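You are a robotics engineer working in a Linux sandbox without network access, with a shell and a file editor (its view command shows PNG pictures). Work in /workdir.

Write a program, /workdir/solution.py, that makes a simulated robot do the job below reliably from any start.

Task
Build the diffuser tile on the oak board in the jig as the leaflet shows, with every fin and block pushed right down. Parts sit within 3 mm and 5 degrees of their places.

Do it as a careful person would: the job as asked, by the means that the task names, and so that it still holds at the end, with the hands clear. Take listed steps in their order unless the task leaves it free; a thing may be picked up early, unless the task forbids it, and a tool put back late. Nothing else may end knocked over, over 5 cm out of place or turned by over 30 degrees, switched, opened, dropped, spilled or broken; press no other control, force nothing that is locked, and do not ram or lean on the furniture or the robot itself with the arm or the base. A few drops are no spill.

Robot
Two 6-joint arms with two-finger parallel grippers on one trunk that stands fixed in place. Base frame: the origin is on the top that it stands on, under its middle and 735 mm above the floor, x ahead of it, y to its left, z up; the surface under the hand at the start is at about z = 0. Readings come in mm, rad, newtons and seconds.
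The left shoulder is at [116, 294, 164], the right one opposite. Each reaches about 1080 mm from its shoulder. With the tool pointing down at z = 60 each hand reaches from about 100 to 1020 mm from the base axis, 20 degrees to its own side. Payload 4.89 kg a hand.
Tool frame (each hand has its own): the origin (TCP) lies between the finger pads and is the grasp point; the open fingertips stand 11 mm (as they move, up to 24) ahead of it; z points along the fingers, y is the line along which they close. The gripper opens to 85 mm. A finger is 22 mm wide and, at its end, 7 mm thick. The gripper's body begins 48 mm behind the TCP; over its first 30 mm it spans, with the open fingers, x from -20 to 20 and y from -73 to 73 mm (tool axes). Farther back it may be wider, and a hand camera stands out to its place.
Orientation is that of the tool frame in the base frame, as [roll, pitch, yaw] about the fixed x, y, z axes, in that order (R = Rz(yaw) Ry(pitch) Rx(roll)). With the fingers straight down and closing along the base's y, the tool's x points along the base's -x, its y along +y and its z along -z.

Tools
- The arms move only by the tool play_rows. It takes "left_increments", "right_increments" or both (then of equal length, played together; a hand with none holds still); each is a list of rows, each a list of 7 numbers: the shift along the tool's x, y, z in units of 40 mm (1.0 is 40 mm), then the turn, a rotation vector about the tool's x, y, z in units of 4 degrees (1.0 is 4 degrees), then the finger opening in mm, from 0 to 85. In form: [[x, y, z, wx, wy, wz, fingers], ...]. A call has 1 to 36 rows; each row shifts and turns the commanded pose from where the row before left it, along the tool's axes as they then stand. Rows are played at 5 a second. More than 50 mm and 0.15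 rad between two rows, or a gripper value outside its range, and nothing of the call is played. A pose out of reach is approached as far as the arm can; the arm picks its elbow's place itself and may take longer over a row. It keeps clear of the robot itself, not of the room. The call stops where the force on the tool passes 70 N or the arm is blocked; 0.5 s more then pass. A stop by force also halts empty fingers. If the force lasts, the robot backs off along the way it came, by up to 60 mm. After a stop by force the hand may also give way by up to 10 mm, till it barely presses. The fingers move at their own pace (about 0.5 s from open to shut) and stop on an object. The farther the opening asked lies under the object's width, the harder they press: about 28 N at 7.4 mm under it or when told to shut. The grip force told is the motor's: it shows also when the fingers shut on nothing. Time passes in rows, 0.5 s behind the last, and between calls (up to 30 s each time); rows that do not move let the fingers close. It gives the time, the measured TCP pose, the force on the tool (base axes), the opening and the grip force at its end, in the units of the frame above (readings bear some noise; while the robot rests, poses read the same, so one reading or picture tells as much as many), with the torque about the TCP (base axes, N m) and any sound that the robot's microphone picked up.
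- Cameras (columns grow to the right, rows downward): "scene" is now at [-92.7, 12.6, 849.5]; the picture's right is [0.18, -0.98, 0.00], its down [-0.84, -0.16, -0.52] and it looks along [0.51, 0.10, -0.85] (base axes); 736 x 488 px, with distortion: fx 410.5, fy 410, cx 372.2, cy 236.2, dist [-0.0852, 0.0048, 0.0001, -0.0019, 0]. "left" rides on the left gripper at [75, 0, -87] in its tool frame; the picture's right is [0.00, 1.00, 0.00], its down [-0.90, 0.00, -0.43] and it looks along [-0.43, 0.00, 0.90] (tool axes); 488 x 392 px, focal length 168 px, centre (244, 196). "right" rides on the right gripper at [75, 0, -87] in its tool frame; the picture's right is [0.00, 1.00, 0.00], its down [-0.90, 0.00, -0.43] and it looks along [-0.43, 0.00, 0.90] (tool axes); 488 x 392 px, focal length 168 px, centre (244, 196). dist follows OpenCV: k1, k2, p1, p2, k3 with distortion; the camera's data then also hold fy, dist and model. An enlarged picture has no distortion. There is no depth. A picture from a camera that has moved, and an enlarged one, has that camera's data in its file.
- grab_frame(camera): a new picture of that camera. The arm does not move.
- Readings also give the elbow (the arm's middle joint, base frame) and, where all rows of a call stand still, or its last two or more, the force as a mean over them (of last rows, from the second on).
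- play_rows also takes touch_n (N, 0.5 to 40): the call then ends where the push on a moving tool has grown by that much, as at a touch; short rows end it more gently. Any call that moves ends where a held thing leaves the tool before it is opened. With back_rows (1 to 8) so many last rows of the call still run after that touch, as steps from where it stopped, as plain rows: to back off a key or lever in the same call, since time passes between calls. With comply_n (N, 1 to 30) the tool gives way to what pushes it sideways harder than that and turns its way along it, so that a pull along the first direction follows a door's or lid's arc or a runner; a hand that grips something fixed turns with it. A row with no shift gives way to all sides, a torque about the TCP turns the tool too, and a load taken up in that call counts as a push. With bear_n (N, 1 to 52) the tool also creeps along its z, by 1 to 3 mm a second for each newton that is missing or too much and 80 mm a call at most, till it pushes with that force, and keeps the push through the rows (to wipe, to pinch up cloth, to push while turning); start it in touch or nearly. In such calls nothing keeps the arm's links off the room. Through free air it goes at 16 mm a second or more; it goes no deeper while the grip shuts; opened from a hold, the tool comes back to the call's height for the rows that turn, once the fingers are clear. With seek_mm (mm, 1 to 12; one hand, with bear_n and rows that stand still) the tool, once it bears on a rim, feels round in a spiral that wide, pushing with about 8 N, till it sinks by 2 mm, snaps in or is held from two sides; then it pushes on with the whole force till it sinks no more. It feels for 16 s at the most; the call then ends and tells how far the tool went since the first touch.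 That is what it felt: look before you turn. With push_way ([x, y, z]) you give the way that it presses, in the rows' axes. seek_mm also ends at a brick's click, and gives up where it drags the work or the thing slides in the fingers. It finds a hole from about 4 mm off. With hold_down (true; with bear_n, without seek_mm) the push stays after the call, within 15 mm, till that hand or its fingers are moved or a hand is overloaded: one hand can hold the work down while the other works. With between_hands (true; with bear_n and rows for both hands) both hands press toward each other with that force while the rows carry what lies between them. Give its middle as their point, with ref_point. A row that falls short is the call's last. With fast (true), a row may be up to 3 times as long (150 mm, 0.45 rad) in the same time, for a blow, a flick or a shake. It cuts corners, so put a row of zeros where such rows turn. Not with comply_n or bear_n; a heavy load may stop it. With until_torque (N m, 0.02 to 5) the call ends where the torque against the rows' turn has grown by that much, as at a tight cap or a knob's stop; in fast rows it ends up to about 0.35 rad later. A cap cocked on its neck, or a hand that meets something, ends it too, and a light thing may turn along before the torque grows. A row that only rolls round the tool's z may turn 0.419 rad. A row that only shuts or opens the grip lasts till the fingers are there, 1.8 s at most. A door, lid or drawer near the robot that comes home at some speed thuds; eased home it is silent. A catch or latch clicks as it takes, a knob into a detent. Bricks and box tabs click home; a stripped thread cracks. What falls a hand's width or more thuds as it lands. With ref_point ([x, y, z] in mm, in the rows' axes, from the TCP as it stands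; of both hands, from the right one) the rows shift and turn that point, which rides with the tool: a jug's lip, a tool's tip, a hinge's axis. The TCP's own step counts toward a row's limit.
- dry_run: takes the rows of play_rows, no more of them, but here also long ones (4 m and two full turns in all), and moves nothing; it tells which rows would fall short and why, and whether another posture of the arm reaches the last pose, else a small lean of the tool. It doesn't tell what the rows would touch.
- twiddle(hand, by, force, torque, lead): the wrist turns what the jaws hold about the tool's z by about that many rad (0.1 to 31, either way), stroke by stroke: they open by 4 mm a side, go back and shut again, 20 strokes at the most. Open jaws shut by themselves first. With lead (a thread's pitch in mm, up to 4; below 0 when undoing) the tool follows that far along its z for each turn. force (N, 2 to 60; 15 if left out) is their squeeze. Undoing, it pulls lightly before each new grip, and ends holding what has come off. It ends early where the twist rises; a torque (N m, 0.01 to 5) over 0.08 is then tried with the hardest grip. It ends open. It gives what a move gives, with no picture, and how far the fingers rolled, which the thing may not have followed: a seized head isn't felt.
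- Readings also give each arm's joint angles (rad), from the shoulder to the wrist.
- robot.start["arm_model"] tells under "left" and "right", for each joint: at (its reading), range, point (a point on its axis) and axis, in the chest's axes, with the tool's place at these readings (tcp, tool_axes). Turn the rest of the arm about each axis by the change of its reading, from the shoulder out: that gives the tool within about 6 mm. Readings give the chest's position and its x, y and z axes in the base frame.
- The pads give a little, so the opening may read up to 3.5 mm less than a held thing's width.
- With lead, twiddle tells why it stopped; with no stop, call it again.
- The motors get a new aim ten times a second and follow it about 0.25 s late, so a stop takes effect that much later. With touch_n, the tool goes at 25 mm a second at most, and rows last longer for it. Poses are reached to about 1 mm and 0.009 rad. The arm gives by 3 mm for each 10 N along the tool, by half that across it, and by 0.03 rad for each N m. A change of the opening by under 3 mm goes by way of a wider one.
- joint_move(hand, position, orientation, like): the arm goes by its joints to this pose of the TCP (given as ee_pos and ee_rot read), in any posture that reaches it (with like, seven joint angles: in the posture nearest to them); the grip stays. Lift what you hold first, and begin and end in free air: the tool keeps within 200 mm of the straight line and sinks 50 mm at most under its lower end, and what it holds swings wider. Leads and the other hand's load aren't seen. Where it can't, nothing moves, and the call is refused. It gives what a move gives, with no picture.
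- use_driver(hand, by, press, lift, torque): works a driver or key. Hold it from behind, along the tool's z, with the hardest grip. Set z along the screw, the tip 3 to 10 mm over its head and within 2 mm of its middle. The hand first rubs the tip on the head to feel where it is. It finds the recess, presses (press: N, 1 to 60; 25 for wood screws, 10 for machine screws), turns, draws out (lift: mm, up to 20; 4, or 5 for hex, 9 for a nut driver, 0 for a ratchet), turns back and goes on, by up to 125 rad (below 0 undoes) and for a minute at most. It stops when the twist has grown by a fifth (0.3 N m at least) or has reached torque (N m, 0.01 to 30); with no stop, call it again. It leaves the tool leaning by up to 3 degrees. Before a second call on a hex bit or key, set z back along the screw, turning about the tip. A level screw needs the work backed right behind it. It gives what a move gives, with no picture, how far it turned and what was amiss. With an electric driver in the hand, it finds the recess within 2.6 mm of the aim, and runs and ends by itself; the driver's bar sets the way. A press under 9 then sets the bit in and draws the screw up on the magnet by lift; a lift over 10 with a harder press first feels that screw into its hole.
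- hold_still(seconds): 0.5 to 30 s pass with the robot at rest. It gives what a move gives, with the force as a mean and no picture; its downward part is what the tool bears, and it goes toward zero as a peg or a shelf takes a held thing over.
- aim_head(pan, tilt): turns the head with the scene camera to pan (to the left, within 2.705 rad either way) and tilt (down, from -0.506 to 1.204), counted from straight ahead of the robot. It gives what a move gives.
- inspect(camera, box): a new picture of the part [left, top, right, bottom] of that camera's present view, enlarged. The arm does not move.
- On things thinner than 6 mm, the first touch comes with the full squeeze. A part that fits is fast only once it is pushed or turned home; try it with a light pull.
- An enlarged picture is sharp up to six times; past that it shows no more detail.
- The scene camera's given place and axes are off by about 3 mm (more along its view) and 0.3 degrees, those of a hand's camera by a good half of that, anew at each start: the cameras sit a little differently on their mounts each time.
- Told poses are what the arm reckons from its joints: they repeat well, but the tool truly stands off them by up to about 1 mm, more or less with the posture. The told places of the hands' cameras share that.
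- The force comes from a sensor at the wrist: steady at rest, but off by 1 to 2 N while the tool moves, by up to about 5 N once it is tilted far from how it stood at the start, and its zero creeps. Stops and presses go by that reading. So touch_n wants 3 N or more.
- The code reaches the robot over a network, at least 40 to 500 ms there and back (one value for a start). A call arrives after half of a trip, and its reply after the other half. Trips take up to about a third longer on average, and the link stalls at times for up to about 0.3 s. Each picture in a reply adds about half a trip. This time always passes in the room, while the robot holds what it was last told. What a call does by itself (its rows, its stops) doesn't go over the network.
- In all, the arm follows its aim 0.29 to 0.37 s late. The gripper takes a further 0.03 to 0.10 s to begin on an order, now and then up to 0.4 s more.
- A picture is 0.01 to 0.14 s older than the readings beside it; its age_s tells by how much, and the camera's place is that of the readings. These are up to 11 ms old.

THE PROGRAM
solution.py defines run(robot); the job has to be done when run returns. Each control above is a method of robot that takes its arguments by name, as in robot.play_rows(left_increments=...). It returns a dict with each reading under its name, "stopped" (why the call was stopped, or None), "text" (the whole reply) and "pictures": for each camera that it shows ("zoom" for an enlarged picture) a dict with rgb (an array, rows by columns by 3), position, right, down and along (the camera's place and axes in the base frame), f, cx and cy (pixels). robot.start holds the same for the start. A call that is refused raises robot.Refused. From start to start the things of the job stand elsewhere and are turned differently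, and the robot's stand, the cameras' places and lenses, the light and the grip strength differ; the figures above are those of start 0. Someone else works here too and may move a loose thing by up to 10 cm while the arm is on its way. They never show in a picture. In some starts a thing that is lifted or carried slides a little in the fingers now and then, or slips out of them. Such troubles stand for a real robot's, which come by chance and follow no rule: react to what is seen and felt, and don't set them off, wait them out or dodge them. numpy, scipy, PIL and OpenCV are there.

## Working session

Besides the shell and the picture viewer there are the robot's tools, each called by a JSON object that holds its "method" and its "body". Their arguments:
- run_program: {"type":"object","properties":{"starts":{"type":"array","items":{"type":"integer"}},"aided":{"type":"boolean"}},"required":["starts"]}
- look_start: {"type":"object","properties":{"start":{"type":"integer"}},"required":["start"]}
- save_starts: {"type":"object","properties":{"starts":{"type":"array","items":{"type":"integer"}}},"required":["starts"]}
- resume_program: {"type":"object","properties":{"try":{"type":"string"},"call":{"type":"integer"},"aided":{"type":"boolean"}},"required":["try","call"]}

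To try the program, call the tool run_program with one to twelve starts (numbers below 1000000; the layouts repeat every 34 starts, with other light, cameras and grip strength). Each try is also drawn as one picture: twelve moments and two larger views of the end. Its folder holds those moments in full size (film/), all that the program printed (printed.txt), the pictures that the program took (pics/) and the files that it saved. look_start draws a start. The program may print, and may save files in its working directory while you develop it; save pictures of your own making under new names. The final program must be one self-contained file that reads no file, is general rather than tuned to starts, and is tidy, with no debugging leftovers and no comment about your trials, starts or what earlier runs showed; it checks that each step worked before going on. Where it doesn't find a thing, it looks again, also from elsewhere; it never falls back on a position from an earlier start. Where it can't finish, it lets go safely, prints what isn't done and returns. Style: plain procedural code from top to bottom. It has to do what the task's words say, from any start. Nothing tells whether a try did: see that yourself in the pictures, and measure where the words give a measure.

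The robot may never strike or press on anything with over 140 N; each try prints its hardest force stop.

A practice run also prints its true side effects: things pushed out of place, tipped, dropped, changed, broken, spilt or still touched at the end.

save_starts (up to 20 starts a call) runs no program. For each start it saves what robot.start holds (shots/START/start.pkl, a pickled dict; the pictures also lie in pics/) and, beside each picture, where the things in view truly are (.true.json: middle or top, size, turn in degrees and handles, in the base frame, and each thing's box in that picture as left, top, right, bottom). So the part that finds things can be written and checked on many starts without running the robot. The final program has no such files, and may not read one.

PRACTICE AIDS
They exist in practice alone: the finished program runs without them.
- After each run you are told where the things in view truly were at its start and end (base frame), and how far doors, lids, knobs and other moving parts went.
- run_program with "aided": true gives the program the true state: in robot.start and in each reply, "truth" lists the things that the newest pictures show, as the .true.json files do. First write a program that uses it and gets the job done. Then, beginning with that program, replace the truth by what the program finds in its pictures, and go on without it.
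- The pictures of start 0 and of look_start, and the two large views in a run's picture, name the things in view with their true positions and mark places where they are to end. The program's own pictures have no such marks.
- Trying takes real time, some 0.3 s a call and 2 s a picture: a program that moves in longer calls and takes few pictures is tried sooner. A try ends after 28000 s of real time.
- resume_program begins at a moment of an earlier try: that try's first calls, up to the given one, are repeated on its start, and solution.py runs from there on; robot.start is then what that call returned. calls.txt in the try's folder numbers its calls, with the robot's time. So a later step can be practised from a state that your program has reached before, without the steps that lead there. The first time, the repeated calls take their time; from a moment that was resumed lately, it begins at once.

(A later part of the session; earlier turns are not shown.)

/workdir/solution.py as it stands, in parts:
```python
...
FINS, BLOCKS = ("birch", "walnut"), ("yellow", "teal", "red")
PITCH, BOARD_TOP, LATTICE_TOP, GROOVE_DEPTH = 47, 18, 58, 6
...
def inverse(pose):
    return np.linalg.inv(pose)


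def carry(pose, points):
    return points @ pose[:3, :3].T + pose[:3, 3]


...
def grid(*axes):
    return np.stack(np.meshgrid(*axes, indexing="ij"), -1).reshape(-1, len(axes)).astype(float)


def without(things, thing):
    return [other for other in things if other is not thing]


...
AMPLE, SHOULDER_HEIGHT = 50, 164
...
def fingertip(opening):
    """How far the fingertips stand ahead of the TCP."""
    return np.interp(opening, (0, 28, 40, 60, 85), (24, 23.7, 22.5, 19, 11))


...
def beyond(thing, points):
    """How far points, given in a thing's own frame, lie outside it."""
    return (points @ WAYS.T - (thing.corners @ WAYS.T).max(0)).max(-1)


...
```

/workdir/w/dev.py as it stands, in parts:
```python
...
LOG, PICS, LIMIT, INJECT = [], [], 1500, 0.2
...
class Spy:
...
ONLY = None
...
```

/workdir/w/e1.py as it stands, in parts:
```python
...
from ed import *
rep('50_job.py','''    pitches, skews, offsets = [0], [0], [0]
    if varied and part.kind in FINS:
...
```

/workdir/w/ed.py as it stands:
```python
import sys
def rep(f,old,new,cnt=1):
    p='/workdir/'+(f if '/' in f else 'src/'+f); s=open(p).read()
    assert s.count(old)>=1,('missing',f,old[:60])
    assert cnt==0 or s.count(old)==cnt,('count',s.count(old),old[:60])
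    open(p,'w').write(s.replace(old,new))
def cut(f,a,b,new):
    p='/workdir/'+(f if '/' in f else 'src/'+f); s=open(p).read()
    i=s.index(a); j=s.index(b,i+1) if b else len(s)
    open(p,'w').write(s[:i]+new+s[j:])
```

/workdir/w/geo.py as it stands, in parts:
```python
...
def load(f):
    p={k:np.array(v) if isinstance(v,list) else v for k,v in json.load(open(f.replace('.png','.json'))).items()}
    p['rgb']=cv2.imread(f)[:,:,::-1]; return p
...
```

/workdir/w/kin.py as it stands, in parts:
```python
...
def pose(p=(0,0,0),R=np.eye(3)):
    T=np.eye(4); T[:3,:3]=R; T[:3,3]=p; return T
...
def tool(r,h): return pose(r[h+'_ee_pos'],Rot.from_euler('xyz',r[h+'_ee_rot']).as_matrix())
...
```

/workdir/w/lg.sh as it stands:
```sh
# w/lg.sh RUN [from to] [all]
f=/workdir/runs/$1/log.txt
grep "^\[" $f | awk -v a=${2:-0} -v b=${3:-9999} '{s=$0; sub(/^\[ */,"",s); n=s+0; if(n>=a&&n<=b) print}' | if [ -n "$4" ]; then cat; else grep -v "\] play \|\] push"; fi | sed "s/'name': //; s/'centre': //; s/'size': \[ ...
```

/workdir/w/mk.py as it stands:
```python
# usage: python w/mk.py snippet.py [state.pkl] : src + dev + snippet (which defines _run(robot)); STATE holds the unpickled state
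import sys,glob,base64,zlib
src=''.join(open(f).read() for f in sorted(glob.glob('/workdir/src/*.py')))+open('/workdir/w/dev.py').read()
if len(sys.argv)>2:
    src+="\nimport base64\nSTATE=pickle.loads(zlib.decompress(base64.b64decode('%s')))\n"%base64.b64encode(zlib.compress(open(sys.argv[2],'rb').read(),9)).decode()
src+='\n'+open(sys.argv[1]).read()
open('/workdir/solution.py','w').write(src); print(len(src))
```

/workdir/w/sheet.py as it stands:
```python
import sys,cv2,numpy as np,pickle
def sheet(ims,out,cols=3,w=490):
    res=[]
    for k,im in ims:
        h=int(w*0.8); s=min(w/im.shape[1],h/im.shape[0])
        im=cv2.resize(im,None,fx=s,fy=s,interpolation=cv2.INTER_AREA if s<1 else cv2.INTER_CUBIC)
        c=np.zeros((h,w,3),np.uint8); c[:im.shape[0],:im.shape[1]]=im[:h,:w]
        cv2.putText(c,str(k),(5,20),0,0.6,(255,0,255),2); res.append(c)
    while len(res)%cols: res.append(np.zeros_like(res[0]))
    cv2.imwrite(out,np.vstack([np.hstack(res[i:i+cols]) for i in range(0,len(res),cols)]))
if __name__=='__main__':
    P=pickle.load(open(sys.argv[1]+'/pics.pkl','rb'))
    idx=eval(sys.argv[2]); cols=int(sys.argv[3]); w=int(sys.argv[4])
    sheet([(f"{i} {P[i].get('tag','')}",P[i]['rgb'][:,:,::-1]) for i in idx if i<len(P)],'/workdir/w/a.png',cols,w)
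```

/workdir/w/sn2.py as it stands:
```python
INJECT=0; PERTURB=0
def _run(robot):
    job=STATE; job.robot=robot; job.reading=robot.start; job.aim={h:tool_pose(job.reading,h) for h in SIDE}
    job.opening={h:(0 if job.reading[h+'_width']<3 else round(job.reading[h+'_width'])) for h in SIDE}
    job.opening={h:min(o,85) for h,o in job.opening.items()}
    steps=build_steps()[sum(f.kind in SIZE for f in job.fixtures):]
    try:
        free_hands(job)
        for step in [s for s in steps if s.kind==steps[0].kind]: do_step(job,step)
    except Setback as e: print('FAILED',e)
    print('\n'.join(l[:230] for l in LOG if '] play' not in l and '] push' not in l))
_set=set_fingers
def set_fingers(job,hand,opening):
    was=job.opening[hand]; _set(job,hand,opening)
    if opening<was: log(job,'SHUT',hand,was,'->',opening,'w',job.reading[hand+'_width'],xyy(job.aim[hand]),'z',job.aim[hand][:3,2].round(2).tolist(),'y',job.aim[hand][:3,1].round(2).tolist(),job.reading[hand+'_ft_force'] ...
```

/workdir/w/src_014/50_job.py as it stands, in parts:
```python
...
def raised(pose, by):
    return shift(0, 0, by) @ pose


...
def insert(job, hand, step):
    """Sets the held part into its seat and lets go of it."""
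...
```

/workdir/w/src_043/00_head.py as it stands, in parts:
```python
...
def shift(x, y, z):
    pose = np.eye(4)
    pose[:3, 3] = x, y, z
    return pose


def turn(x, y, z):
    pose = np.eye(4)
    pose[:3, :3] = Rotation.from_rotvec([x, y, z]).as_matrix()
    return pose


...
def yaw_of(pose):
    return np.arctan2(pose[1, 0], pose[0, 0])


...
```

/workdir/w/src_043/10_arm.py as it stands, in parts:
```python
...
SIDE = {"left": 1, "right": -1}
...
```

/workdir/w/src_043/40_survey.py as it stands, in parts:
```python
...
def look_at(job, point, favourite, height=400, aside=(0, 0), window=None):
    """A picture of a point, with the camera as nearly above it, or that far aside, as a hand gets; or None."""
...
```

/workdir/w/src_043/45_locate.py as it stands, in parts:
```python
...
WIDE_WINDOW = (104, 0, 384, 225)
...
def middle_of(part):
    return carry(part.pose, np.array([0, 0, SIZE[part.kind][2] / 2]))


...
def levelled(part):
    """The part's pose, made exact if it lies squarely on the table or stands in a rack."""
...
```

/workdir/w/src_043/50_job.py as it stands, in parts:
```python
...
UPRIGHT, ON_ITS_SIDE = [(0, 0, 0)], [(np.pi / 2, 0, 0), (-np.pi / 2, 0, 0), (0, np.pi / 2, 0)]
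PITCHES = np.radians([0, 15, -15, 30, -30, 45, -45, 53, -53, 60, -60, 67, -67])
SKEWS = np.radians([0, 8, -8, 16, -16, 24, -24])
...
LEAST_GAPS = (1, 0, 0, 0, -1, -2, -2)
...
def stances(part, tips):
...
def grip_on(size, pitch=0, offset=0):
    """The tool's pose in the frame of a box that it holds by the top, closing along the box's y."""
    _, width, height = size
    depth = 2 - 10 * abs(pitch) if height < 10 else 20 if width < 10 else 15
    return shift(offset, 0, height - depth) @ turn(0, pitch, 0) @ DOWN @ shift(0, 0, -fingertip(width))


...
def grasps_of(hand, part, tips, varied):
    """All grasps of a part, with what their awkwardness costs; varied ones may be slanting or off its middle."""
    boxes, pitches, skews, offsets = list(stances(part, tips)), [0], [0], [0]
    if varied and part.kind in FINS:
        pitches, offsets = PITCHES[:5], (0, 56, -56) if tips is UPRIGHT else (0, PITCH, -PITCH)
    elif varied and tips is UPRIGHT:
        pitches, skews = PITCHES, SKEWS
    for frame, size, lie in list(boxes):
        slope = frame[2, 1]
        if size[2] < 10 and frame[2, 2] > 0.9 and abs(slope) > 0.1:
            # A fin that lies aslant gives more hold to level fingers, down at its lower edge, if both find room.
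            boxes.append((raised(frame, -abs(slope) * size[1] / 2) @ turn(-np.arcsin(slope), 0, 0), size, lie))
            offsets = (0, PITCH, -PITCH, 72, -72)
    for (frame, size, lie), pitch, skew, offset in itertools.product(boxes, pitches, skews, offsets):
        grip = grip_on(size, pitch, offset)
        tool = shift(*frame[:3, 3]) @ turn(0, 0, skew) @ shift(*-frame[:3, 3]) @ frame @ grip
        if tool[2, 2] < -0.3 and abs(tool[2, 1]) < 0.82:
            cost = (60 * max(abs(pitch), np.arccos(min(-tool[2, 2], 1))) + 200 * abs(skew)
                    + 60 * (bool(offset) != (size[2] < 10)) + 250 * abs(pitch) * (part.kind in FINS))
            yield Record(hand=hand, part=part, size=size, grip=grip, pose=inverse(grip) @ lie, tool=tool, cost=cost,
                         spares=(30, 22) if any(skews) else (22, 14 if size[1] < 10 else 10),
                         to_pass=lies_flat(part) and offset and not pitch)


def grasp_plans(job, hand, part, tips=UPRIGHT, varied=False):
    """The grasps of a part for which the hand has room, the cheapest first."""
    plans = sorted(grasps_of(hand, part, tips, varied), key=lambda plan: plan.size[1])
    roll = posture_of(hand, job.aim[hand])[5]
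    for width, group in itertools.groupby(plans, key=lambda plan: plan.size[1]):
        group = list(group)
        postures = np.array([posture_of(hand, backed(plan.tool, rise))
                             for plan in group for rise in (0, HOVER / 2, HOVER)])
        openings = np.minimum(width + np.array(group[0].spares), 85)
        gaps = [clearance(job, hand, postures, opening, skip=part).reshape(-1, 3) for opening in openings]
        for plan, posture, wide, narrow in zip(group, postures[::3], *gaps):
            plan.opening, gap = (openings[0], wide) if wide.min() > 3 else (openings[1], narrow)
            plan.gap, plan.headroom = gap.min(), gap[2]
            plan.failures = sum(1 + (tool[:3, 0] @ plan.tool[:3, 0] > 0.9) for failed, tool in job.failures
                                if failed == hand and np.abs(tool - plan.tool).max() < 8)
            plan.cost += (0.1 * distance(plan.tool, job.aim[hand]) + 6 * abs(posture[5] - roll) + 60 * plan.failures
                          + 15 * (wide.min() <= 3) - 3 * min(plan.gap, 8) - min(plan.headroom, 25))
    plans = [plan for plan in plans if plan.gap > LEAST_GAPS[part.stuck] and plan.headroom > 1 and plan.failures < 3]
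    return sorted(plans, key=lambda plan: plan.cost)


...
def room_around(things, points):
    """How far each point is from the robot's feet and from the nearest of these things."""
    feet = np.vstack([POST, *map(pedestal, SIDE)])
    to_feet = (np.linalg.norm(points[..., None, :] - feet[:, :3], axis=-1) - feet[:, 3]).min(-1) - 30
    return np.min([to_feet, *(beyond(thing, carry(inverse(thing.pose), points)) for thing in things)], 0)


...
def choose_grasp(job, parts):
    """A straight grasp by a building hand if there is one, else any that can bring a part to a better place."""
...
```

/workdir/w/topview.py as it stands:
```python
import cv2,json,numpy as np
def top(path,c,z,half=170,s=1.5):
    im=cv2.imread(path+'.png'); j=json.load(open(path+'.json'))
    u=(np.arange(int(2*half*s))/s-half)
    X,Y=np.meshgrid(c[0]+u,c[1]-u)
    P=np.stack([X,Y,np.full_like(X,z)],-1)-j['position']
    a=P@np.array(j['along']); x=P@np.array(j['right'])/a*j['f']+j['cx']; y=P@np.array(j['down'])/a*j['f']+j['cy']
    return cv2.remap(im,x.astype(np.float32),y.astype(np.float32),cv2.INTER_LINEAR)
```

{"method": "resume_program", "body": {"try": "044_start228", "call": 162, "aided": true}}

```text
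start 228: the program ran to its end; ended at 612 s after 102 calls; force stops 0; side effects: none; picture: runs/046_start228/film.png
truly, at the start (base frame, mm): birch fin middle [745.0, 199.0, 29.0], turned -173.0 degrees; walnut fin middle [398.0, 49.0, 26.0], turned -97.0 degrees; birch fin middle [749.0, 164.0, 29.0], turned -173.0 degrees; walnut fin middle [363.0, 53.0, 26.0], turned -97.0 degrees; birch fin middle [754.0, 128.0, 29.0], turned -173.0 degrees; walnut fin middle [327.0, 58.0, 26.0], turned -97.0 degrees; birch fin middle [758.0, 92.0, 29.0], turned -173.0 degrees; walnut fin middle [291.0, 63.0, 26.0], turned -97.0 degrees; medium teal block middle [185.0, 63.0, 23.0], turned 83.0 degrees; short yellow block middle [904.0, 236.0, 13.0], turned -150.0 degrees; tall red block middle [104.0, 127.0, 32.0], turned -153.0 degrees; short yellow block middle [945.0, 6.0, 13.0], turned -167.0 degrees; tall red block middle [219.0, -29.0, 32.0], turned -170.0 degrees; medium teal block middle [112.0, 55.0, 23.0], turned -164.0 degrees; tall red block middle [928.0, 104.0, 32.0], turned -169.0 degrees; medium teal block middle [270.0, 240.0, 23.0], turned 151.0 degrees
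truly, at the end (base frame, mm): birch fin middle [531.0, 145.0, 35.0], turned 180.0 degrees; walnut fin middle [601.0, 75.0, 38.0], turned -90.0 degrees; birch fin middle [531.0, 98.0, 35.0], turned 180.0 degrees; walnut fin middle [554.0, 75.0, 38.0], turned -90.0 degrees; birch fin middle [531.0, 51.0, 35.0], turned 180.0 degrees; walnut fin middle [460.0, 75.0, 38.0], turned -90.0 degrees; birch fin middle [530.0, 4.0, 35.0], turned -180.0 degrees; walnut fin middle [507.0, 74.0, 38.0], turned -90.0 degrees; medium teal block middle [185.0, 63.0, 23.0], turned 83.0 degrees; short yellow block middle [904.0, 236.0, 13.0], turned -150.0 degrees; tall red block middle [104.0, 127.0, 32.0], turned -153.0 degrees; short yellow block middle [945.0, 6.0, 13.0], turned -167.0 degrees; tall red block middle [219.0, -29.0, 32.0], turned -170.0 degrees; medium teal block middle [112.0, 55.0, 23.0], turned -164.0 degrees; medium teal block middle [270.0, 240.0, 23.0], turned 151.0 degrees; short yellow block middle [247.0, 322.0, 13.0], turned -90.0 degrees
walnut fin 4: the walnut part slipped out of the fingers
[  7  365.6] fit_part #2 walnut score 0.53 mid [314.2  60.2  19.7] yaw -97 tilt 90 TRUE ([315.0, 60.0, 19.0], -97.0, 90)
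[  9  376.8] look_closely #3 l w(284.5,62.8,6.0,-97.3) err[-3.5 -0.2 -0. ] -0
[ 12  384.6] SHUT left 20.0 -> 0 w 6.0 (284.5,62.8,49.9,82.7) z [-0.0, -0.0, -1.0] y [0.99, -0.13, -0.0] [-0.2, -0.3, -0.3]
[ 13  386.7] grasp l walnut [167.   6.  40.] (284.5,62.8,49.9,82.7) tilt 0 open 20.0 gap 2 w 6.0 
[ 22  406.0] press_home walnut fin 3 done
[ 29  415.4] fit_part #6 walnut score 0.61 mid [308.6  60.7  18.8] yaw 83 tilt 91 TRUE ([309.0, 61.0, 19.0], -97.0, 90)
[ 35  438.0] SHUT left 62.0 -> 28.0 w 40.0 (302.8,14.3,39.7,83.2) z [0.01, -0.01, -1.0] y [0.99, -0.12, 0.01] [0.3, 0.4, 0.0]
[ 36  440.1] grasp l walnut [167.  40.   6.] (302.8,14.3,39.7,83.2) tilt 1 open 62.0 gap 8 w 37.2 RELAY
[ 37  441.2] SETBACK in play the walnut part slipped out of the fingers [('left', '(302.7,14.6,119.5,83.2)', 28.0)]
[ 44  451.9] fit_part #9 walnut score 0.60 mid [302.4  50.6  20.2] yaw -111 tilt 91 TRUE ([303.0, 51.0, 19.0], -110.0, 90)
[ 50  473.0] SHUT left 62.0 -> 28.0 w 40.0 (318.6,94.7,40.8,-110.7) z [0.02, -0.0, -1.0] y [-0.94, 0.35, -0.02] [-0.1, 0.1, 0.2]
[ 51  475.1] grasp l walnut [167.  40.   6.] (318.6,94.7,40.8,-110.7) tilt 1 open 62.0 gap 8 w 40.0 RELAY
[ 57  489.4] set_down l (575.2,294.3,26.5,-168.4)
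[ 64  501.8] fit_part #12 walnut score 0.90 mid [529.2 284.5   2.6] yaw 11 tilt 89 TRUE ([529.0, 285.0, 3.0], -169.0, 90)
[ 70  522.8] SHUT left 62.0 -> 28.0 w 40.0 (575.4,293.8,23.0,-168.7) z [-0.0, 0.01, -1.0] y [-0.2, 0.98, 0.01] [-0.4, 0.1, -0.2]
[ 71  524.9] grasp l walnut [167.  40.   6.] (575.4,293.8,23.0,-168.7) tilt 0 open 62.0 gap 7 w 40.0 RELAY
[ 75  542.1] SHUT right 28 -> 0 w 6.0 (425.1,-27.3,371.1,151.4) z [0.34, 0.62, -0.71] y [0.34, 0.62, 0.71] [0.8, -0.2, 3.7]
[ 84  568.9] set_down r (409.0,314.3,43.9,-156.5)
[ 84  568.9] hand_over from left 
[ 88  579.1] look_closely #13 l w(409.4,314.0,0.0,23.6) err[-0.6 -0.   0. ] -0
[ 91  586.9] SHUT left 28.0 -> 0 w 6.0 (409.4,314.0,43.9,-156.4) z [0.0, 0.0, -1.0] y [-0.4, 0.92, 0.0] [0.0, 0.0, 0.0]
[ 92  589.0] grasp l walnut [167.   6.  40.] (409.4,314.0,43.9,-156.4) tilt 0 open 28.0 gap 19 w 6.0 
[102  611.5] press_home walnut fin 4 done
calls 102 pics 14 [102  611.5]
```

```bash
cd /workdir && python3 w/mk.py w/sn2.py w/st220.pkl
```

```text
151445
```

{"method": "resume_program", "body": {"try": "043_start220", "call": 92, "aided": true}}

```text
start 220: the program ran to its end; ended at 916 s after 275 calls; force stops 0; side effects: none; picture: runs/047_start220/film.png
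truly, at the start (base frame, mm): birch fin middle [733.0, 117.0, 29.0], turned -166.0 degrees; walnut fin middle [382.0, 62.0, 26.0], turned -93.0 degrees; birch fin middle [741.0, 82.0, 29.0], turned -166.0 degrees; walnut fin middle [347.0, 64.0, 26.0], turned -93.0 degrees; birch fin middle [750.0, 47.0, 29.0], turned -166.0 degrees; walnut fin middle [311.0, 66.0, 26.0], turned -93.0 degrees; birch fin middle [759.0, 12.0, 29.0], turned -166.0 degrees; walnut fin middle [275.0, 68.0, 26.0], turned -93.0 degrees; medium teal block middle [281.0, 209.0, 23.0], turned -144.0 degrees; short yellow block middle [947.0, 183.0, 13.0], turned -151.0 degrees; tall red block middle [87.0, 138.0, 32.0], turned 94.0 degrees; short yellow block middle [924.0, -47.0, 13.0], turned 173.0 degrees; tall red block middle [214.0, 12.0, 32.0], turned 137.0 degrees; medium teal block middle [115.0, 20.0, 23.0], turned -157.0 degrees; tall red block middle [887.0, 80.0, 32.0], turned 164.0 degrees; medium teal block middle [202.0, 178.0, 23.0], turned -176.0 degrees
truly, at the end (base frame, mm): birch fin middle [531.0, 98.0, 35.0], turned 180.0 degrees; walnut fin middle [382.0, 62.0, 26.0], turned -93.0 degrees; birch fin middle [530.0, 145.0, 35.0], turned -180.0 degrees; walnut fin middle [347.0, 64.0, 26.0], turned -93.0 degrees; birch fin middle [531.0, 51.0, 35.0], turned 180.0 degrees; walnut fin middle [311.0, 66.0, 26.0], turned -93.0 degrees; birch fin middle [530.0, 4.0, 35.0], turned 180.0 degrees; walnut fin middle [275.0, 68.0, 26.0], turned -93.0 degrees; medium teal block middle [281.0, 209.0, 23.0], turned -144.0 degrees; short yellow block middle [947.0, 183.0, 13.0], turned -151.0 degrees; tall red block middle [87.0, 138.0, 32.0], turned 94.0 degrees; short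 yellow block middle [924.0, -47.0, 13.0], turned 173.0 degrees; tall red block middle [214.0, 12.0, 32.0], turned 137.0 degrees; medium teal block middle [115.0, 20.0, 23.0], turned -157.0 degrees; tall red block middle [910.0, 74.0, 32.0], turned 147.0 degrees; medium teal block middle [202.0, 178.0, 23.0], turned -176.0 degrees
 on the birch part [('left', '(811.5,176.4,49.2,18.3)', 36.3)]
[181  694.1] fit_part #41 birch score 0.47 mid [787.1 170.8  26.4] yaw 15 tilt 60 TRUE ([787.0, 171.0, 27.0], -164.0, 60)
[187  716.1] SHUT left 68.0 -> 34.0 w 36.7 (829.8,194.2,47.7,15.7) z [0.15, -0.47, -0.87] y [0.23, -0.84, 0.49] [-1.5, 0.5, 18.9]
[187  716.1] SETBACK in grasp the fingers did not close on the birch part [('left', '(829.8,194.2,47.7,15.7)', 36.7)]
[195  730.0] fit_part #44 birch score 0.47 mid [794.9 185.6  27. ] yaw -163 tilt 61 TRUE ([795.0, 185.0, 27.0], -163.0, 60)
[201  752.9] SHUT left 68.0 -> 34.0 w 34.3 (836.3,210.0,48.1,-163.7) z [0.15, -0.45, -0.88] y [-0.24, 0.85, -0.48] [-0.7, 0.6, 2.0]
[201  752.9] SETBACK in grasp the fingers did not close on the birch part [('left', '(836.3,210.0,48.1,-163.7)', 34.3)]
[208  766.7] fit_part #47 birch score 0.32 mid [816.2 170.4  28.4] yaw -164 tilt 1 TRUE ([816.0, 170.0, 29.0], -163.0, 0)
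[210  778.0] look_closely #48 l NOT SEEN birch(741.4,82.5,6.0,14.0){'name': 'birch fin', 'centre': [816.0, 170.0, 29.0], 'size': [167.0, 6.0, 46.0], 'yaw': -163.0, 'tilt': 0, 'foot_top_z': [6.0, 52.0]}
[217  787.9] fit_part #51 birch score 0.18 mid [836.9 205.1  15.3] yaw 17 tilt 78 TRUE ([811.0, 204.0, 29.0], -164.0, 10)
[223  803.3] fit_part #54 birch score 0.32 mid [812.  205.2  27.1] yaw -165 tilt 13 TRUE ([811.0, 204.0, 29.0], -164.0, 10)
[231  820.5] fit_part #57 birch score 0.36 mid [809.6 204.1  26.6] yaw -163 tilt 11 TRUE ([811.0, 204.0, 29.0], -164.0, 10)
[236  838.9] SHUT left 20.0 -> 0 w 5.9 (812.3,199.8,53.0,-163.4) z [-0.1, 0.16, -0.98] y [-0.27, 0.95, 0.18] [-0.2, -0.3, 1.8]
[237  840.9] grasp l birch [167.   6.  46.] (812.3,199.8,53.0,-163.4) tilt 11 open 20.0 gap 5 w 5.9 RELAY
[243  855.4] set_down l (530.7,282.8,49.9,-94.0)
[245  856.7] look_closely #58 l b(532.4,283.5,0.0,85.7) err[0.4 0.5 0. ] -0
[248  864.5] SHUT left 28.0 -> 0 w 5.9 (532.4,283.5,49.9,-94.3) z [-0.0, 0.0, -1.0] y [-1.0, 0.08, -0.0] [-0.2, -0.9, -0.1]
[249  866.6] grasp l birch [167.   6.  46.] (532.4,283.5,49.9,-94.3) tilt 0 open 28.0 gap 25 w 5.9 
[258  884.8] press_home birch fin 3 done
[261  888.6] look_closely #59 l b(815.2,170.3,6.0,15.7) err[0.2 0.3 0. ] -0
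[264  895.5] SHUT left 28.0 -> 0 w 5.9 (815.2,170.3,55.9,-164.3) z [-0.0, -0.0, -1.0] y [-0.27, 0.96, -0.0] [0.0, -0.5, 0.9]
[265  897.6] grasp l birch [167.   6.  46.] (815.2,170.3,55.9,-164.3) tilt 0 open 28.0 gap 26 w 5.9 
[275  916.3] press_home birch fin 4 done
calls 275 pics 60 [275  916.3]
```

```bash
cd /workdir && cp w/final_a.py solution.py; ls runs | tail -3
```

```text
045_start228
046_start228
047_start220
```

```bash
cd /workdir && W=230 sh w/lg.sh 047_start220 0 182 | grep -v "\] push"
```

```text
[  9  232.8] fit_part #2 birch score 0.51 mid [736.9 101.9  26.5] yaw 14 tilt 61 TRUE ([737.0, 101.0, 27.0], -166.0, 60)
[ 15  251.4] fit_part #5 birch score 0.51 mid [737.5 101.6  26.7] yaw 14 tilt 61 TRUE ([737.0, 101.0, 27.0], -166.0, 60)
[ 19  280.4] make_room b(779.6,197.9,15.5,13.6) err[46.4 77.4 -0.3] -0
[ 27  292.1] fit_part #8 birch score 0.37 mid [738.4 102.1  27.5] yaw -166 tilt 61 TRUE ([738.0, 101.0, 27.0], -166.0, 60)
[ 35  311.4] fit_part #11 birch score 0.51 mid [738.5 101.   27.2] yaw -166 tilt 61 TRUE ([738.0, 101.0, 27.0], -166.0, 60)
[ 39  340.2] make_room b(780.6,197.4,16.0,-166.3) err[26.2 42.9  0.2] 2
[ 49  364.8] fit_part #14 birch score 0.44 mid [758.9 135.6  25.7] yaw 11 tilt 63 TRUE ([759.0, 135.0, 27.0], -168.0, 60)
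[ 55  386.2] SHUT left 68.0 -> 34.0 w 35.9 (709.9,138.1,49.8,-168.5) z [0.1, -0.45, -0.89] y [-0.17, 0.87, -0.46] [0.2, -1.4, 24.6]
[ 55  386.2] SETBACK in grasp the fingers did not close on the birch part [('left', '(709.9,138.1,49.8,-168.5)', 35.9)]
[ 62  398.0] fit_part #17 birch score 0.53 mid [759.2 135.9  27.1] yaw -168 tilt 62 TRUE ([759.0, 135.0, 27.0], -168.0, 60)
[ 68  420.2] SHUT left 68.0 -> 34.0 w 35.9 (803.2,155.9,49.4,-168.5) z [0.11, -0.46, -0.88] y [-0.17, 0.87, -0.47] [-1.2, -1.4, 18.6]
[ 68  420.2] SETBACK in grasp the fingers did not close on the birch part [('left', '(803.2,155.9,49.4,-168.5)', 35.9)]
[ 76  432.5] fit_part #20 birch score 0.40 mid [776.5 153.2  26.2] yaw -169 tilt 60 TRUE ([776.0, 152.0, 27.0], -169.0, 60)
[ 83  456.4] SHUT left 68.0 -> 34.0 w 35.9 (729.0,155.6,48.1,-169.0) z [0.09, -0.49, -0.87] y [-0.17, 0.85, -0.5] [1.0, 0.2, 26.1]
[ 83  456.4] SETBACK in grasp the fingers did not close on the birch part [('left', '(729.0,155.6,48.1,-169.0)', 35.9)]
[ 92  471.1] fit_part #23 birch score 0.43 mid [775.4 153.1  25.8] yaw 11 tilt 61 TRUE ([775.0, 152.0, 27.0], -169.0, 60)
[ 98  493.9] SHUT left 68.0 -> 34.0 w 36.3 (818.8,174.3,48.9,-168.9) z [0.08, -0.48, -0.87] y [-0.17, 0.85, -0.49] [-3.8, -1.0, 22.7]
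[ 98  493.9] SETBACK in grasp the fingers did not close on the birch part [('left', '(818.8,174.3,48.9,-168.9)', 36.3)]
[106  509.5] fit_part #26 birch score 0.44 mid [776.  152.7  26.3] yaw -169 tilt 62 TRUE ([776.0, 152.0, 27.0], -169.0, 60)
[112  530.9] SHUT left 68.0 -> 34.0 w 36.7 (774.5,164.0,49.4,-169.4) z [0.08, -0.46, -0.89] y [-0.17, 0.87, -0.46] [-2.0, -1.5, 23.1]
[112  530.9] SETBACK in grasp the fingers did not close on the birch part [('left', '(774.5,164.0,49.4,-169.4)', 36.7)]
[120  545.6] fit_part #29 birch score 0.40 mid [778.4 156.6  26.4] yaw -169 tilt 61 TRUE ([778.0, 156.0, 27.0], -169.0, 60)
[126  567.1] SHUT left 68.0 -> 34.0 w 34.3 (729.9,159.3,49.2,11.1) z [0.08, -0.47, -0.88] y [0.17, -0.86, 0.48] [-0.6, -0.8, 0.8]
[126  567.1] SETBACK in grasp the fingers did not close on the birch part [('left', '(729.9,159.3,49.2,11.1)', 34.3)]
[136  582.9] fit_part #32 birch score 0.46 mid [777.7 155.8  25.3] yaw -169 tilt 61 TRUE ([778.0, 155.0, 27.0], -169.0, 61)
[142  604.5] SHUT left 68.0 -> 34.0 w 35.9 (821.7,177.6,48.9,11.1) z [0.08, -0.49, -0.87] y [0.18, -0.85, 0.5] [-2.2, -0.9, 23.9]
[142  604.5] SETBACK in grasp the fingers did not close on the birch part [('left', '(821.7,177.6,48.9,11.1)', 35.9)]
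[150  618.1] fit_part #35 birch score 0.44 mid [778.  156.2  25.3] yaw 11 tilt 60 TRUE ([778.0, 155.0, 27.0], -169.0, 60)
[156  639.4] SHUT left 68.0 -> 34.0 w 36.7 (778.4,169.4,60.1,10.5) z [0.1, -0.51, -0.86] y [0.15, -0.84, 0.52] [-0.8, -1.8, 23.0]
[156  639.4] SETBACK in grasp the fingers did not close on the birch part [('left', '(778.4,169.4,60.1,10.5)', 36.7)]
[165  654.9] fit_part #38 birch score 0.49 mid [773.1 157.4  26.7] yaw 11 tilt 60 TRUE ([773.0, 157.0, 27.0], -169.0, 60)
[171  677.5] SHUT left 68.0 -> 34.0 w 36.3 (811.5,176.4,49.2,18.3) z [0.36, -0.42, -0.83] y [0.15, -0.86, 0.49] [1.6, 0.2, 21.4]
[171  677.5] SETBACK in grasp the fingers did not close on the birch part [('left', '(811.5,176.4,49.2,18.3)', 36.3)]
[181  694.1] fit_part #41 birch score 0.47 mid [787.1 170.8  26.4] yaw 15 tilt 60 TRUE ([787.0, 171.0, 27.0], -164.0, 60)
```

```bash
cd /workdir && python3 - <<'E'
import sys; sys.path.insert(0,'/workdir/w')
from topview import *; from sheet import sheet
d='/workdir/runs/043_start220/pics/'
ims=[]
for n in (91,119,156,179,202,248,281,313):
    t=top(d+f'{n:03d}_zoom',(746,64.5),16,200,1.2)
    r=cv2.boxPoints(((240,240),(124*1.2,128*1.2),-14)); cv2.polylines(t,[r.astype(np.int32)],True,(0,255,0),1)
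    ims.append((n,t))
sheet(ims,'/workdir/w/a.png',4,480)
E
```

```text
(no output)
```

View /workdir/w/a.png

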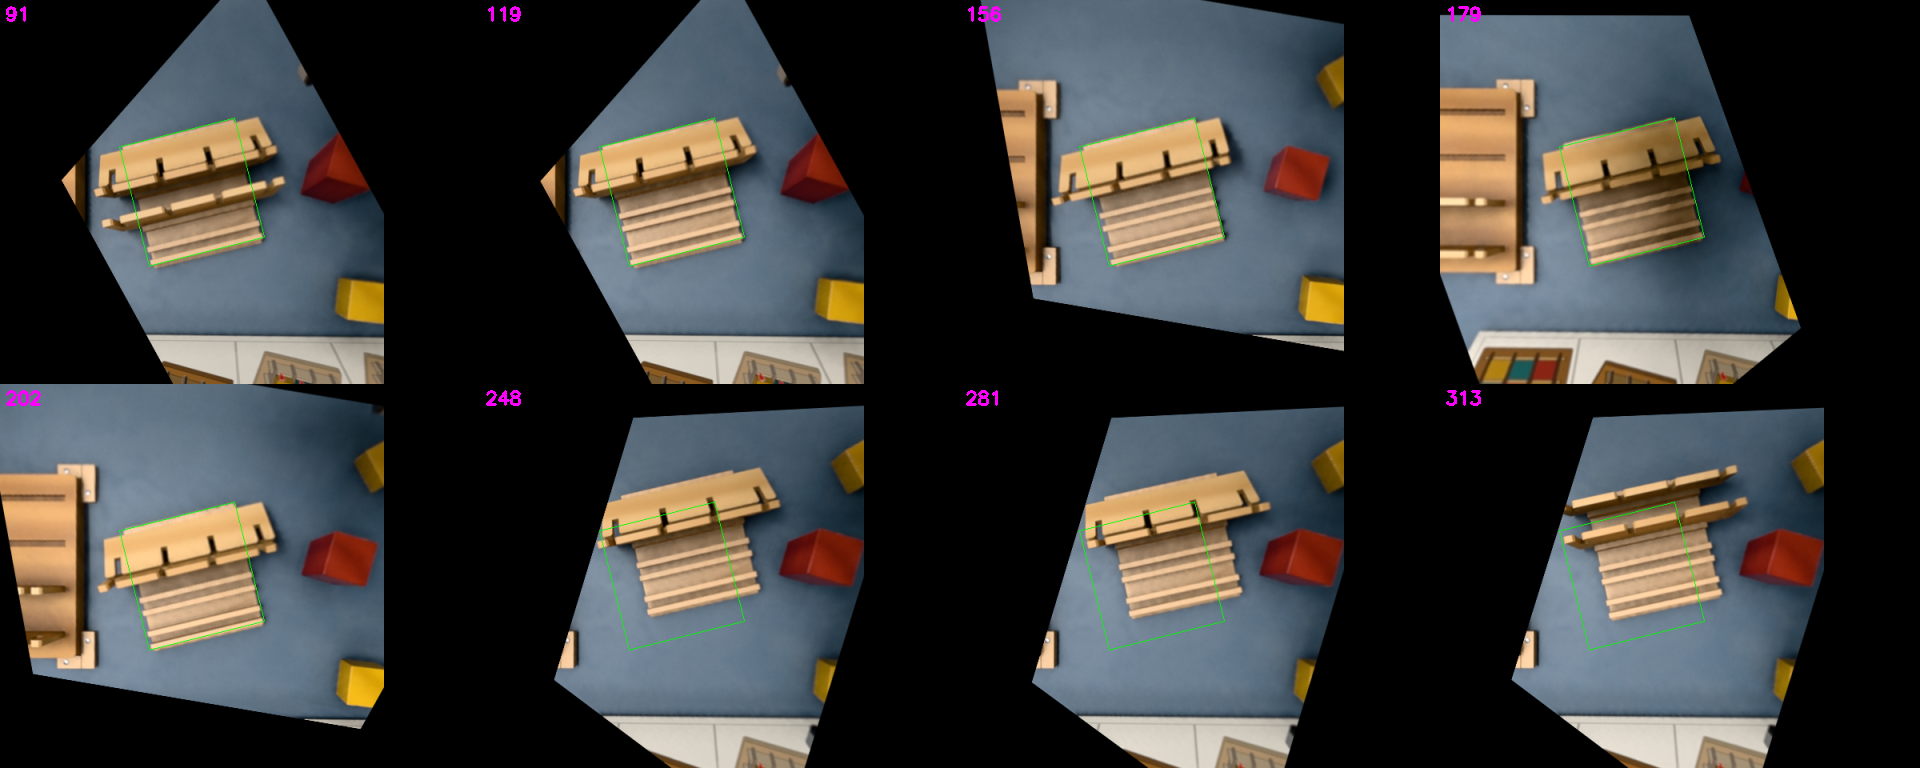

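```bash
cd /workdir && sed -n 1316,1340p solution.py && python3 - <<'E'
import sys; sys.path.insert(0,'/workdir/w')
from ed import rep
f='50_job.py'
rep(f,'''    """All grasps of a part, with what their awkwardness costs; varied ones may be slanting or off its middle."""
    boxes, pitches, skews, offsets = list(stances(part, tips)), [0], [0], [0]
    if varied and part.kind in FINS:
        pitches, offsets = PITCHES[:5], (0, 56, -56) if tips is UPRIGHT else (0, PITCH, -PITCH)
    elif varied and tips is UPRIGHT:
        pitches, skews = PITCHES, SKEWS
''','''    """All grasps of a part, with what their awkwardness costs; varied ones may be slanting, shallow or off centre."""
    boxes, pitches, skews, offsets, rises = list(stances(part, tips)), [0], [0], [0], [0]
    if varied and part.kind in FINS and tips is UPRIGHT:
        pitches, offsets, rises = PITCHES[:5], (0, 56, -56), (0, 11)
    elif varied and part.kind in FINS:
        pitches, offsets = PITCHES[:5], (0, PITCH, -PITCH)
    elif varied and tips is UPRIGHT:
        pitches, skews = PITCHES, SKEWS
''')
rep(f,'''    for (frame, size, lie), pitch, skew, offset in itertools.product(boxes, pitches, skews, offsets):
        grip = grip_on(size, pitch, offset)
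''','''    for (frame, size, lie), pitch, skew, offset, rise in itertools.product(boxes, pitches, skews, offsets, rises):
        grip = raised(grip_on(size, pitch, offset), rise)
''')
rep(f,'''np.arccos(min(-tool[2, 2], 1))) + 200 * abs(skew)
''','''np.arccos(min(-tool[2, 2], 1))) + 200 * abs(skew) + 6 * rise
''')
rep(f,'''def grasp_plans(job, hand, part, tips=UPRIGHT, varied=False):
''','''def closing_gap(job, plan):
    """How far the way along which the fingers shut keeps from other fins, which are thin enough to stand in it."""
    across = np.arange(plan.size[1] / 2 + 1, plan.opening / 2, 1.5)
    points = carry(plan.tool, grid((-8, 8), np.r_[across, -across], fingertip(plan.size[1]) - np.array([2, 11, 20])))
    fins = [thing for thing in without(job.fixtures + job.parts, plan.part) if thing.kind in FINS]
    return min((beyond(fin, carry(inverse(fin.pose), points)).min() for fin in fins), default=AMPLE)


def grasp_plans(job, hand, part, tips=UPRIGHT, varied=False):
''')
rep(f,'''    plans = [plan for plan in plans if plan.gap > LEAST_GAPS[part.stuck] and plan.headroom > 1 and plan.failures < 3]
    return sorted(plans, key=lambda plan: plan.cost)
''','''    least = LEAST_GAPS[part.stuck]
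    plans = [plan for plan in plans if plan.gap > least and plan.headroom > 1 and plan.failures < 3]
    return sorted((plan for plan in plans if closing_gap(job, plan) > least - 2), key=lambda plan: plan.cost)
''')
E
```

```text
def drag_plans(job, part):
    """Ways to slide a part toward more room by its top, the best first; a fin on edge only goes lengthwise."""
    frame, size, _ = max(stances(part, UPRIGHT + ON_ITS_SIDE), key=lambda stance: stance[0][2, 2])
    rim = carry(frame, np.vstack([ring(*size[:2], z, 7) for z in (1, size[2])]))
    # What the part rests on is no obstacle to it: it may slide up onto a rack that it leans against.
    things = [thing for thing in without(job.fixtures + job.parts, part)
              if room_around([thing], rim).min() > (4 if thing.kind == "rack" and 0.7 < frame[2, 2] < 0.98 else -5)]
    moves = []
    for angle, length in grid((0, np.pi), [50]) if size[1] < 10 else grid(np.arange(16) * np.pi / 8, (45, 90)):
        move = length * turn(0, 0, yaw_of(frame) + angle)[:3, 0]
        rooms = room_around(things, rim + np.linspace(0, move, 7)[:, None])
        if rooms.min() > min(rooms[0].min(), 0) - 4:
            freed = bool(onward_plans(job, part, shift(*move) @ part.pose))
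            moves.append((rooms[-1].clip(max=30).mean() + 30 * freed, move))
    moves.sort(key=lambda option: -option[0])
    contacts = ((60, 0), (60, 40), (60, -40), (14, 60), (14, -60)) if size[0] > 100 else ((14, 0),)
    hands = sorted(SIDE, key=lambda hand: distance(job.aim[hand], frame))
    for (_, move), (opening, offset), hand, facing in itertools.product(moves, contacts, hands, (1, -1)):
        top = spot(*carry(frame, np.array([offset, 0, size[2]])), yaw_of(frame) + facing * np.pi / 2)
        tool = top @ DOWN @ shift(0, 0, -fingertip(opening))
        path = [shift(*share * move) @ raised(tool, rise) for share in (0, 0.5, 1) for rise in (4, HOVER)]
        if room_for(job, hand, path, opening, skip=part) > 1:
            yield Record(hand=hand, part=part, opening=opening, tool=tool, move=move)
```

```bash
cd /workdir && python3 - <<'E'
import sys; sys.path.insert(0,'/workdir/w')
from ed import rep
f='50_job.py'
rep(f,'''    moves = []
    for angle, length in grid((0, np.pi), [50]) if size[1] < 10 else grid(np.arange(16) * np.pi / 8, (45, 90)):
        move = length * turn(0, 0, yaw_of(frame) + angle)[:3, 0]
''','''    # A part that has sunk between a rack's ridges would take the rack along, unless it goes the way that they run.
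    guides = [thing.pose for thing in job.fixtures if thing.kind == "rack" and room_around([thing], rim).min() < -4]
    slides = grid((0, np.pi), [50]) if guides or size[1] < 10 else grid(np.arange(16) * np.pi / 8, (45, 90))
    moves = []
    for angle, length in slides:
        move = length * turn(0, 0, yaw_of(guides[0] if guides else frame) + angle)[:3, 0]
''')
E
cat src/*.py | awk 'length>120' ; cat > w/t70.py <<'E'
exec(open('/workdir/w/off.py').read())
import zlib
for run in ('047_start220','046_start228'):
    S,F=pickle.load(open(f'/workdir/runs/{run}/states.pkl','rb'))
    views=pickle.load(open('/workdir/w/st%s.pkl'%run[-3:],'rb')).views
    for f in F[:2]:
        job=pickle.loads(f['state']); job.views=views
        p=job.parts[f['index']]; p.pose,p.lost=f['pose'],False; p.pose=levelled(p)
        for dx in (0,-1.5,1.5):
            keep=p.pose; p.pose=shift(*dx*np.cross(p.pose[:3,0],(0,0,1)))@keep
            t=time.time()
            a=choose_grasp(job,[p]); w=sorted((q for q in job.parts if q.kind==p.kind),key=stands_well)
            b=choose_grasp(job,w)
            show=lambda a: a and (a.hand,a.size,a.tool[:3,3],a.tool[:3,2].round(2).tolist(),a.opening,round(a.gap,1),round(closing_gap(job,a),1),a.rest is not None)
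            print(run,dx,middle_of(p),'fallen:',show(a),'wanted:',show(b),'%.1fs'%(time.time()-t))
            p.pose=keep
E
python3 w/t70.py
```

```text
047_start220 0 [736.9 101.9  26.5] fallen: None wanted: ('left', array([167.,   6.,  46.]), array([741.4,  82.5,  66.9]), [0.0, 0.0, -1.0], np.float64(28.0), np.float64(9.2), np.float64(5.5), True) 0.3s
047_start220 -1.5 [736.5 103.3  26.5] fallen: None wanted: ('left', array([167.,   6.,  46.]), array([741.4,  82.5,  66.9]), [0.0, 0.0, -1.0], np.float64(28.0), np.float64(8.5), np.float64(4.9), True) 0.3s
047_start220 1.5 [737.2 100.4  26.5] fallen: None wanted: ('left', array([167.,   6.,  46.]), array([741.4,  82.5,  66.9]), [0.0, 0.0, -1.0], np.float64(28.0), np.float64(9.9), np.float64(5.5), True) 0.3s
047_start220 0 [737.5 101.6  26.7] fallen: None wanted: ('left', array([167.,   6.,  46.]), array([741.4,  82.5,  66.9]), [0.0, 0.0, -1.0], np.float64(28.0), np.float64(9.1), np.float64(5.3), True) 0.3s
047_start220 -1.5 [737.1 103.1  26.7] fallen: None wanted: ('left', array([167.,   6.,  46.]), array([741.4,  82.5,  66.9]), [0.0, 0.0, -1.0], np.float64(28.0), np.float64(8.3), np.float64(4.6), True) 0.3s
047_start220 1.5 [737.8 100.2  26.7] fallen: None wanted: ('left', array([167.,   6.,  46.]), array([741.4,  82.5,  66.9]), [0.0, 0.0, -1.0], np.float64(28.0), np.float64(9.8), np.float64(5.2), True) 0.3s
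046_start228 0 [314.2  60.2  19.7] fallen: None wanted: ('left', array([167.,   6.,  40.]), array([291. ,  63. ,  49.9]), [0.0, 0.0, -1.0], np.float64(20.0), np.float64(2.4), np.float64(5.3), False) 0.1s
046_start228 -1.5 [315.7  60.   19.7] fallen: None wanted: ('left', array([167.,   6.,  40.]), array([291. ,  63. ,  49.9]), [0.0, 0.0, -1.0], np.float64(20.0), np.float64(2.4), np.float64(5.3), False) 0.1s
046_start228 1.5 [312.8  60.4  19.7] fallen: None wanted: ('left', array([167.,   6.,  40.]), array([291. ,  63. ,  49.9]), [0.0, 0.0, -1.0], np.float64(20.0), np.float64(2.4), np.float64(5.3), False) 0.1s
046_start228 0 [308.6  60.7  18.8] fallen: ('left', array([167.,  40.,   6.]), array([302.8,  14.3,  42.7]), [0.01, -0.01, -1.0], np.float64(62.0), np.float64(7.6), np.float64(113.1), True) wanted: ('left', array([167.,  40.,   6.]), array([302.8,  14.3,  42.7]), [0.01, -0.01, -1.0], np.float64(62.0), np.float64(7.6), np.float64(113.1), True) 0.3s
046_start228 -1.5 [307.1  60.9  18.8] fallen: ('left', array([167.,  40.,   6.]), array([301.3,  14.4,  42.7]), [0.01, -0.01, -1.0], np.float64(62.0), np.float64(7.6), np.float64(114.6), True) wanted: ('left', array([167.,  40.,   6.]), array([301.3,  14.4,  42.7]), [0.01, -0.01, -1.0], np.float64(62.0), np.float64(7.6), np.float64(114.6), True) 0.3s
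046_start228 1.5 [310.1  60.6  18.8] fallen: ('left', array([167.,  40.,   6.]), array([304.3,  14.1,  42.7]), [0.01, -0.01, -1.0], np.float64(62.0), np.float64(7.6), np.float64(111.6), True) wanted: ('left', array([167.,  40.,   6.]), array([304.3,  14.1,  42.7]), [0.01, -0.01, -1.0], np.float64(62.0), np.float64(7.6), np.float64(111.6), True) 0.3s
```

```bash
cd /workdir && cat > w/t71.py <<'E'
exec(open('/workdir/w/off.py').read())
S,F=pickle.load(open('/workdir/runs/046_start228/states.pkl','rb'))
f=F[0]; job=pickle.loads(f['state']); p=job.parts[f['index']]; p.lost=False
real=closing_gap
for dx in (-3,-2,-1,0,1,2,3):
  for dz in (0,-1):
    p.pose=shift(dx,0,dz)@f['pose']
    closing_gap=lambda job,plan: 99
    old=[q for h in SIDE for q in grasp_plans(job,h,p,ON_ITS_SIDE,True)]
    g=[round(real(job,q),1) for q in old]
    closing_gap=real
    new=[q for h in SIDE for q in grasp_plans(job,h,p,ON_ITS_SIDE,True)]
    print(dx,dz,'old',len(old),g[:4],'new',len(new))
E
python3 w/t71.py
cat > w/s3.py <<'E'
INJECT = 0; ONLY = FINS; LIMIT = 650
_set = set_fingers
def set_fingers(job, hand, opening):
    s = job.robot; was = job.opening[hand]; _set(job, hand, opening); w = job.reading[hand + '_width']
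    if opening < was and 3 < w < 9 and job.aim[hand][2, 3] > 47 and job.aim[hand][2, 3] < 58 and getattr(s, 'last', 0) != len(job.fixtures):
        s.last = len(job.fixtures)
        if sum(p.kind == 'birch' for p in job.parts) != 1 and sum(p.kind in FINS for p in job.parts) > 1 and s.dice.random() < 0.5 and getattr(s, 'count', 0) < 3:
            s.count = getattr(s, 'count', 0) + 1
            s.drop = (hand + '_increments', float(w), 'lift', s.dice.choice([0.55, 0.7, 0.9, 0.9]))
Spy.last = 0; Spy.count = 0
_finish = finish
def finish(job):
    _finish(job); out = []
    job.robot.n = 0
    for rack in [t for t in job.fixtures if t.kind == 'rack']:
        v = look_at(job, rack.pose[:3, 3], 'left', 260, (0, 0), WIDE_WINDOW)
        out.append((rack.pose, v))
    pickle.dump([(p, v and vars(v)) for p, v in out], open('racks.pkl', 'wb'))
E
python3 w/mk.py w/s3.py && python3 -c "import solution"
```

```text
-3 0 old 34 [np.float64(-2.6), np.float64(-2.3), np.float64(-2.3), np.float64(-2.5)] new 0
-3 -1 old 34 [np.float64(-2.6), np.float64(-2.3), np.float64(-2.3), np.float64(-2.5)] new 0
-2 0 old 34 [np.float64(-2.5), np.float64(-2.7), np.float64(-2.7), np.float64(-2.6)] new 0
-2 -1 old 34 [np.float64(-2.5), np.float64(-2.7), np.float64(-2.7), np.float64(-2.6)] new 0
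-1 0 old 34 [np.float64(-3.0), np.float64(-2.8), np.float64(-2.8), np.float64(-2.9)] new 0
-1 -1 old 34 [np.float64(-3.0), np.float64(-2.8), np.float64(-2.8), np.float64(-2.9)] new 0
0 0 old 0 [] new 0
0 -1 old 0 [] new 0
1 0 old 0 [] new 0
1 -1 old 0 [] new 0
2 0 old 0 [] new 0
2 -1 old 0 [] new 0
3 0 old 0 [] new 0
3 -1 old 0 [] new 0
93962
```

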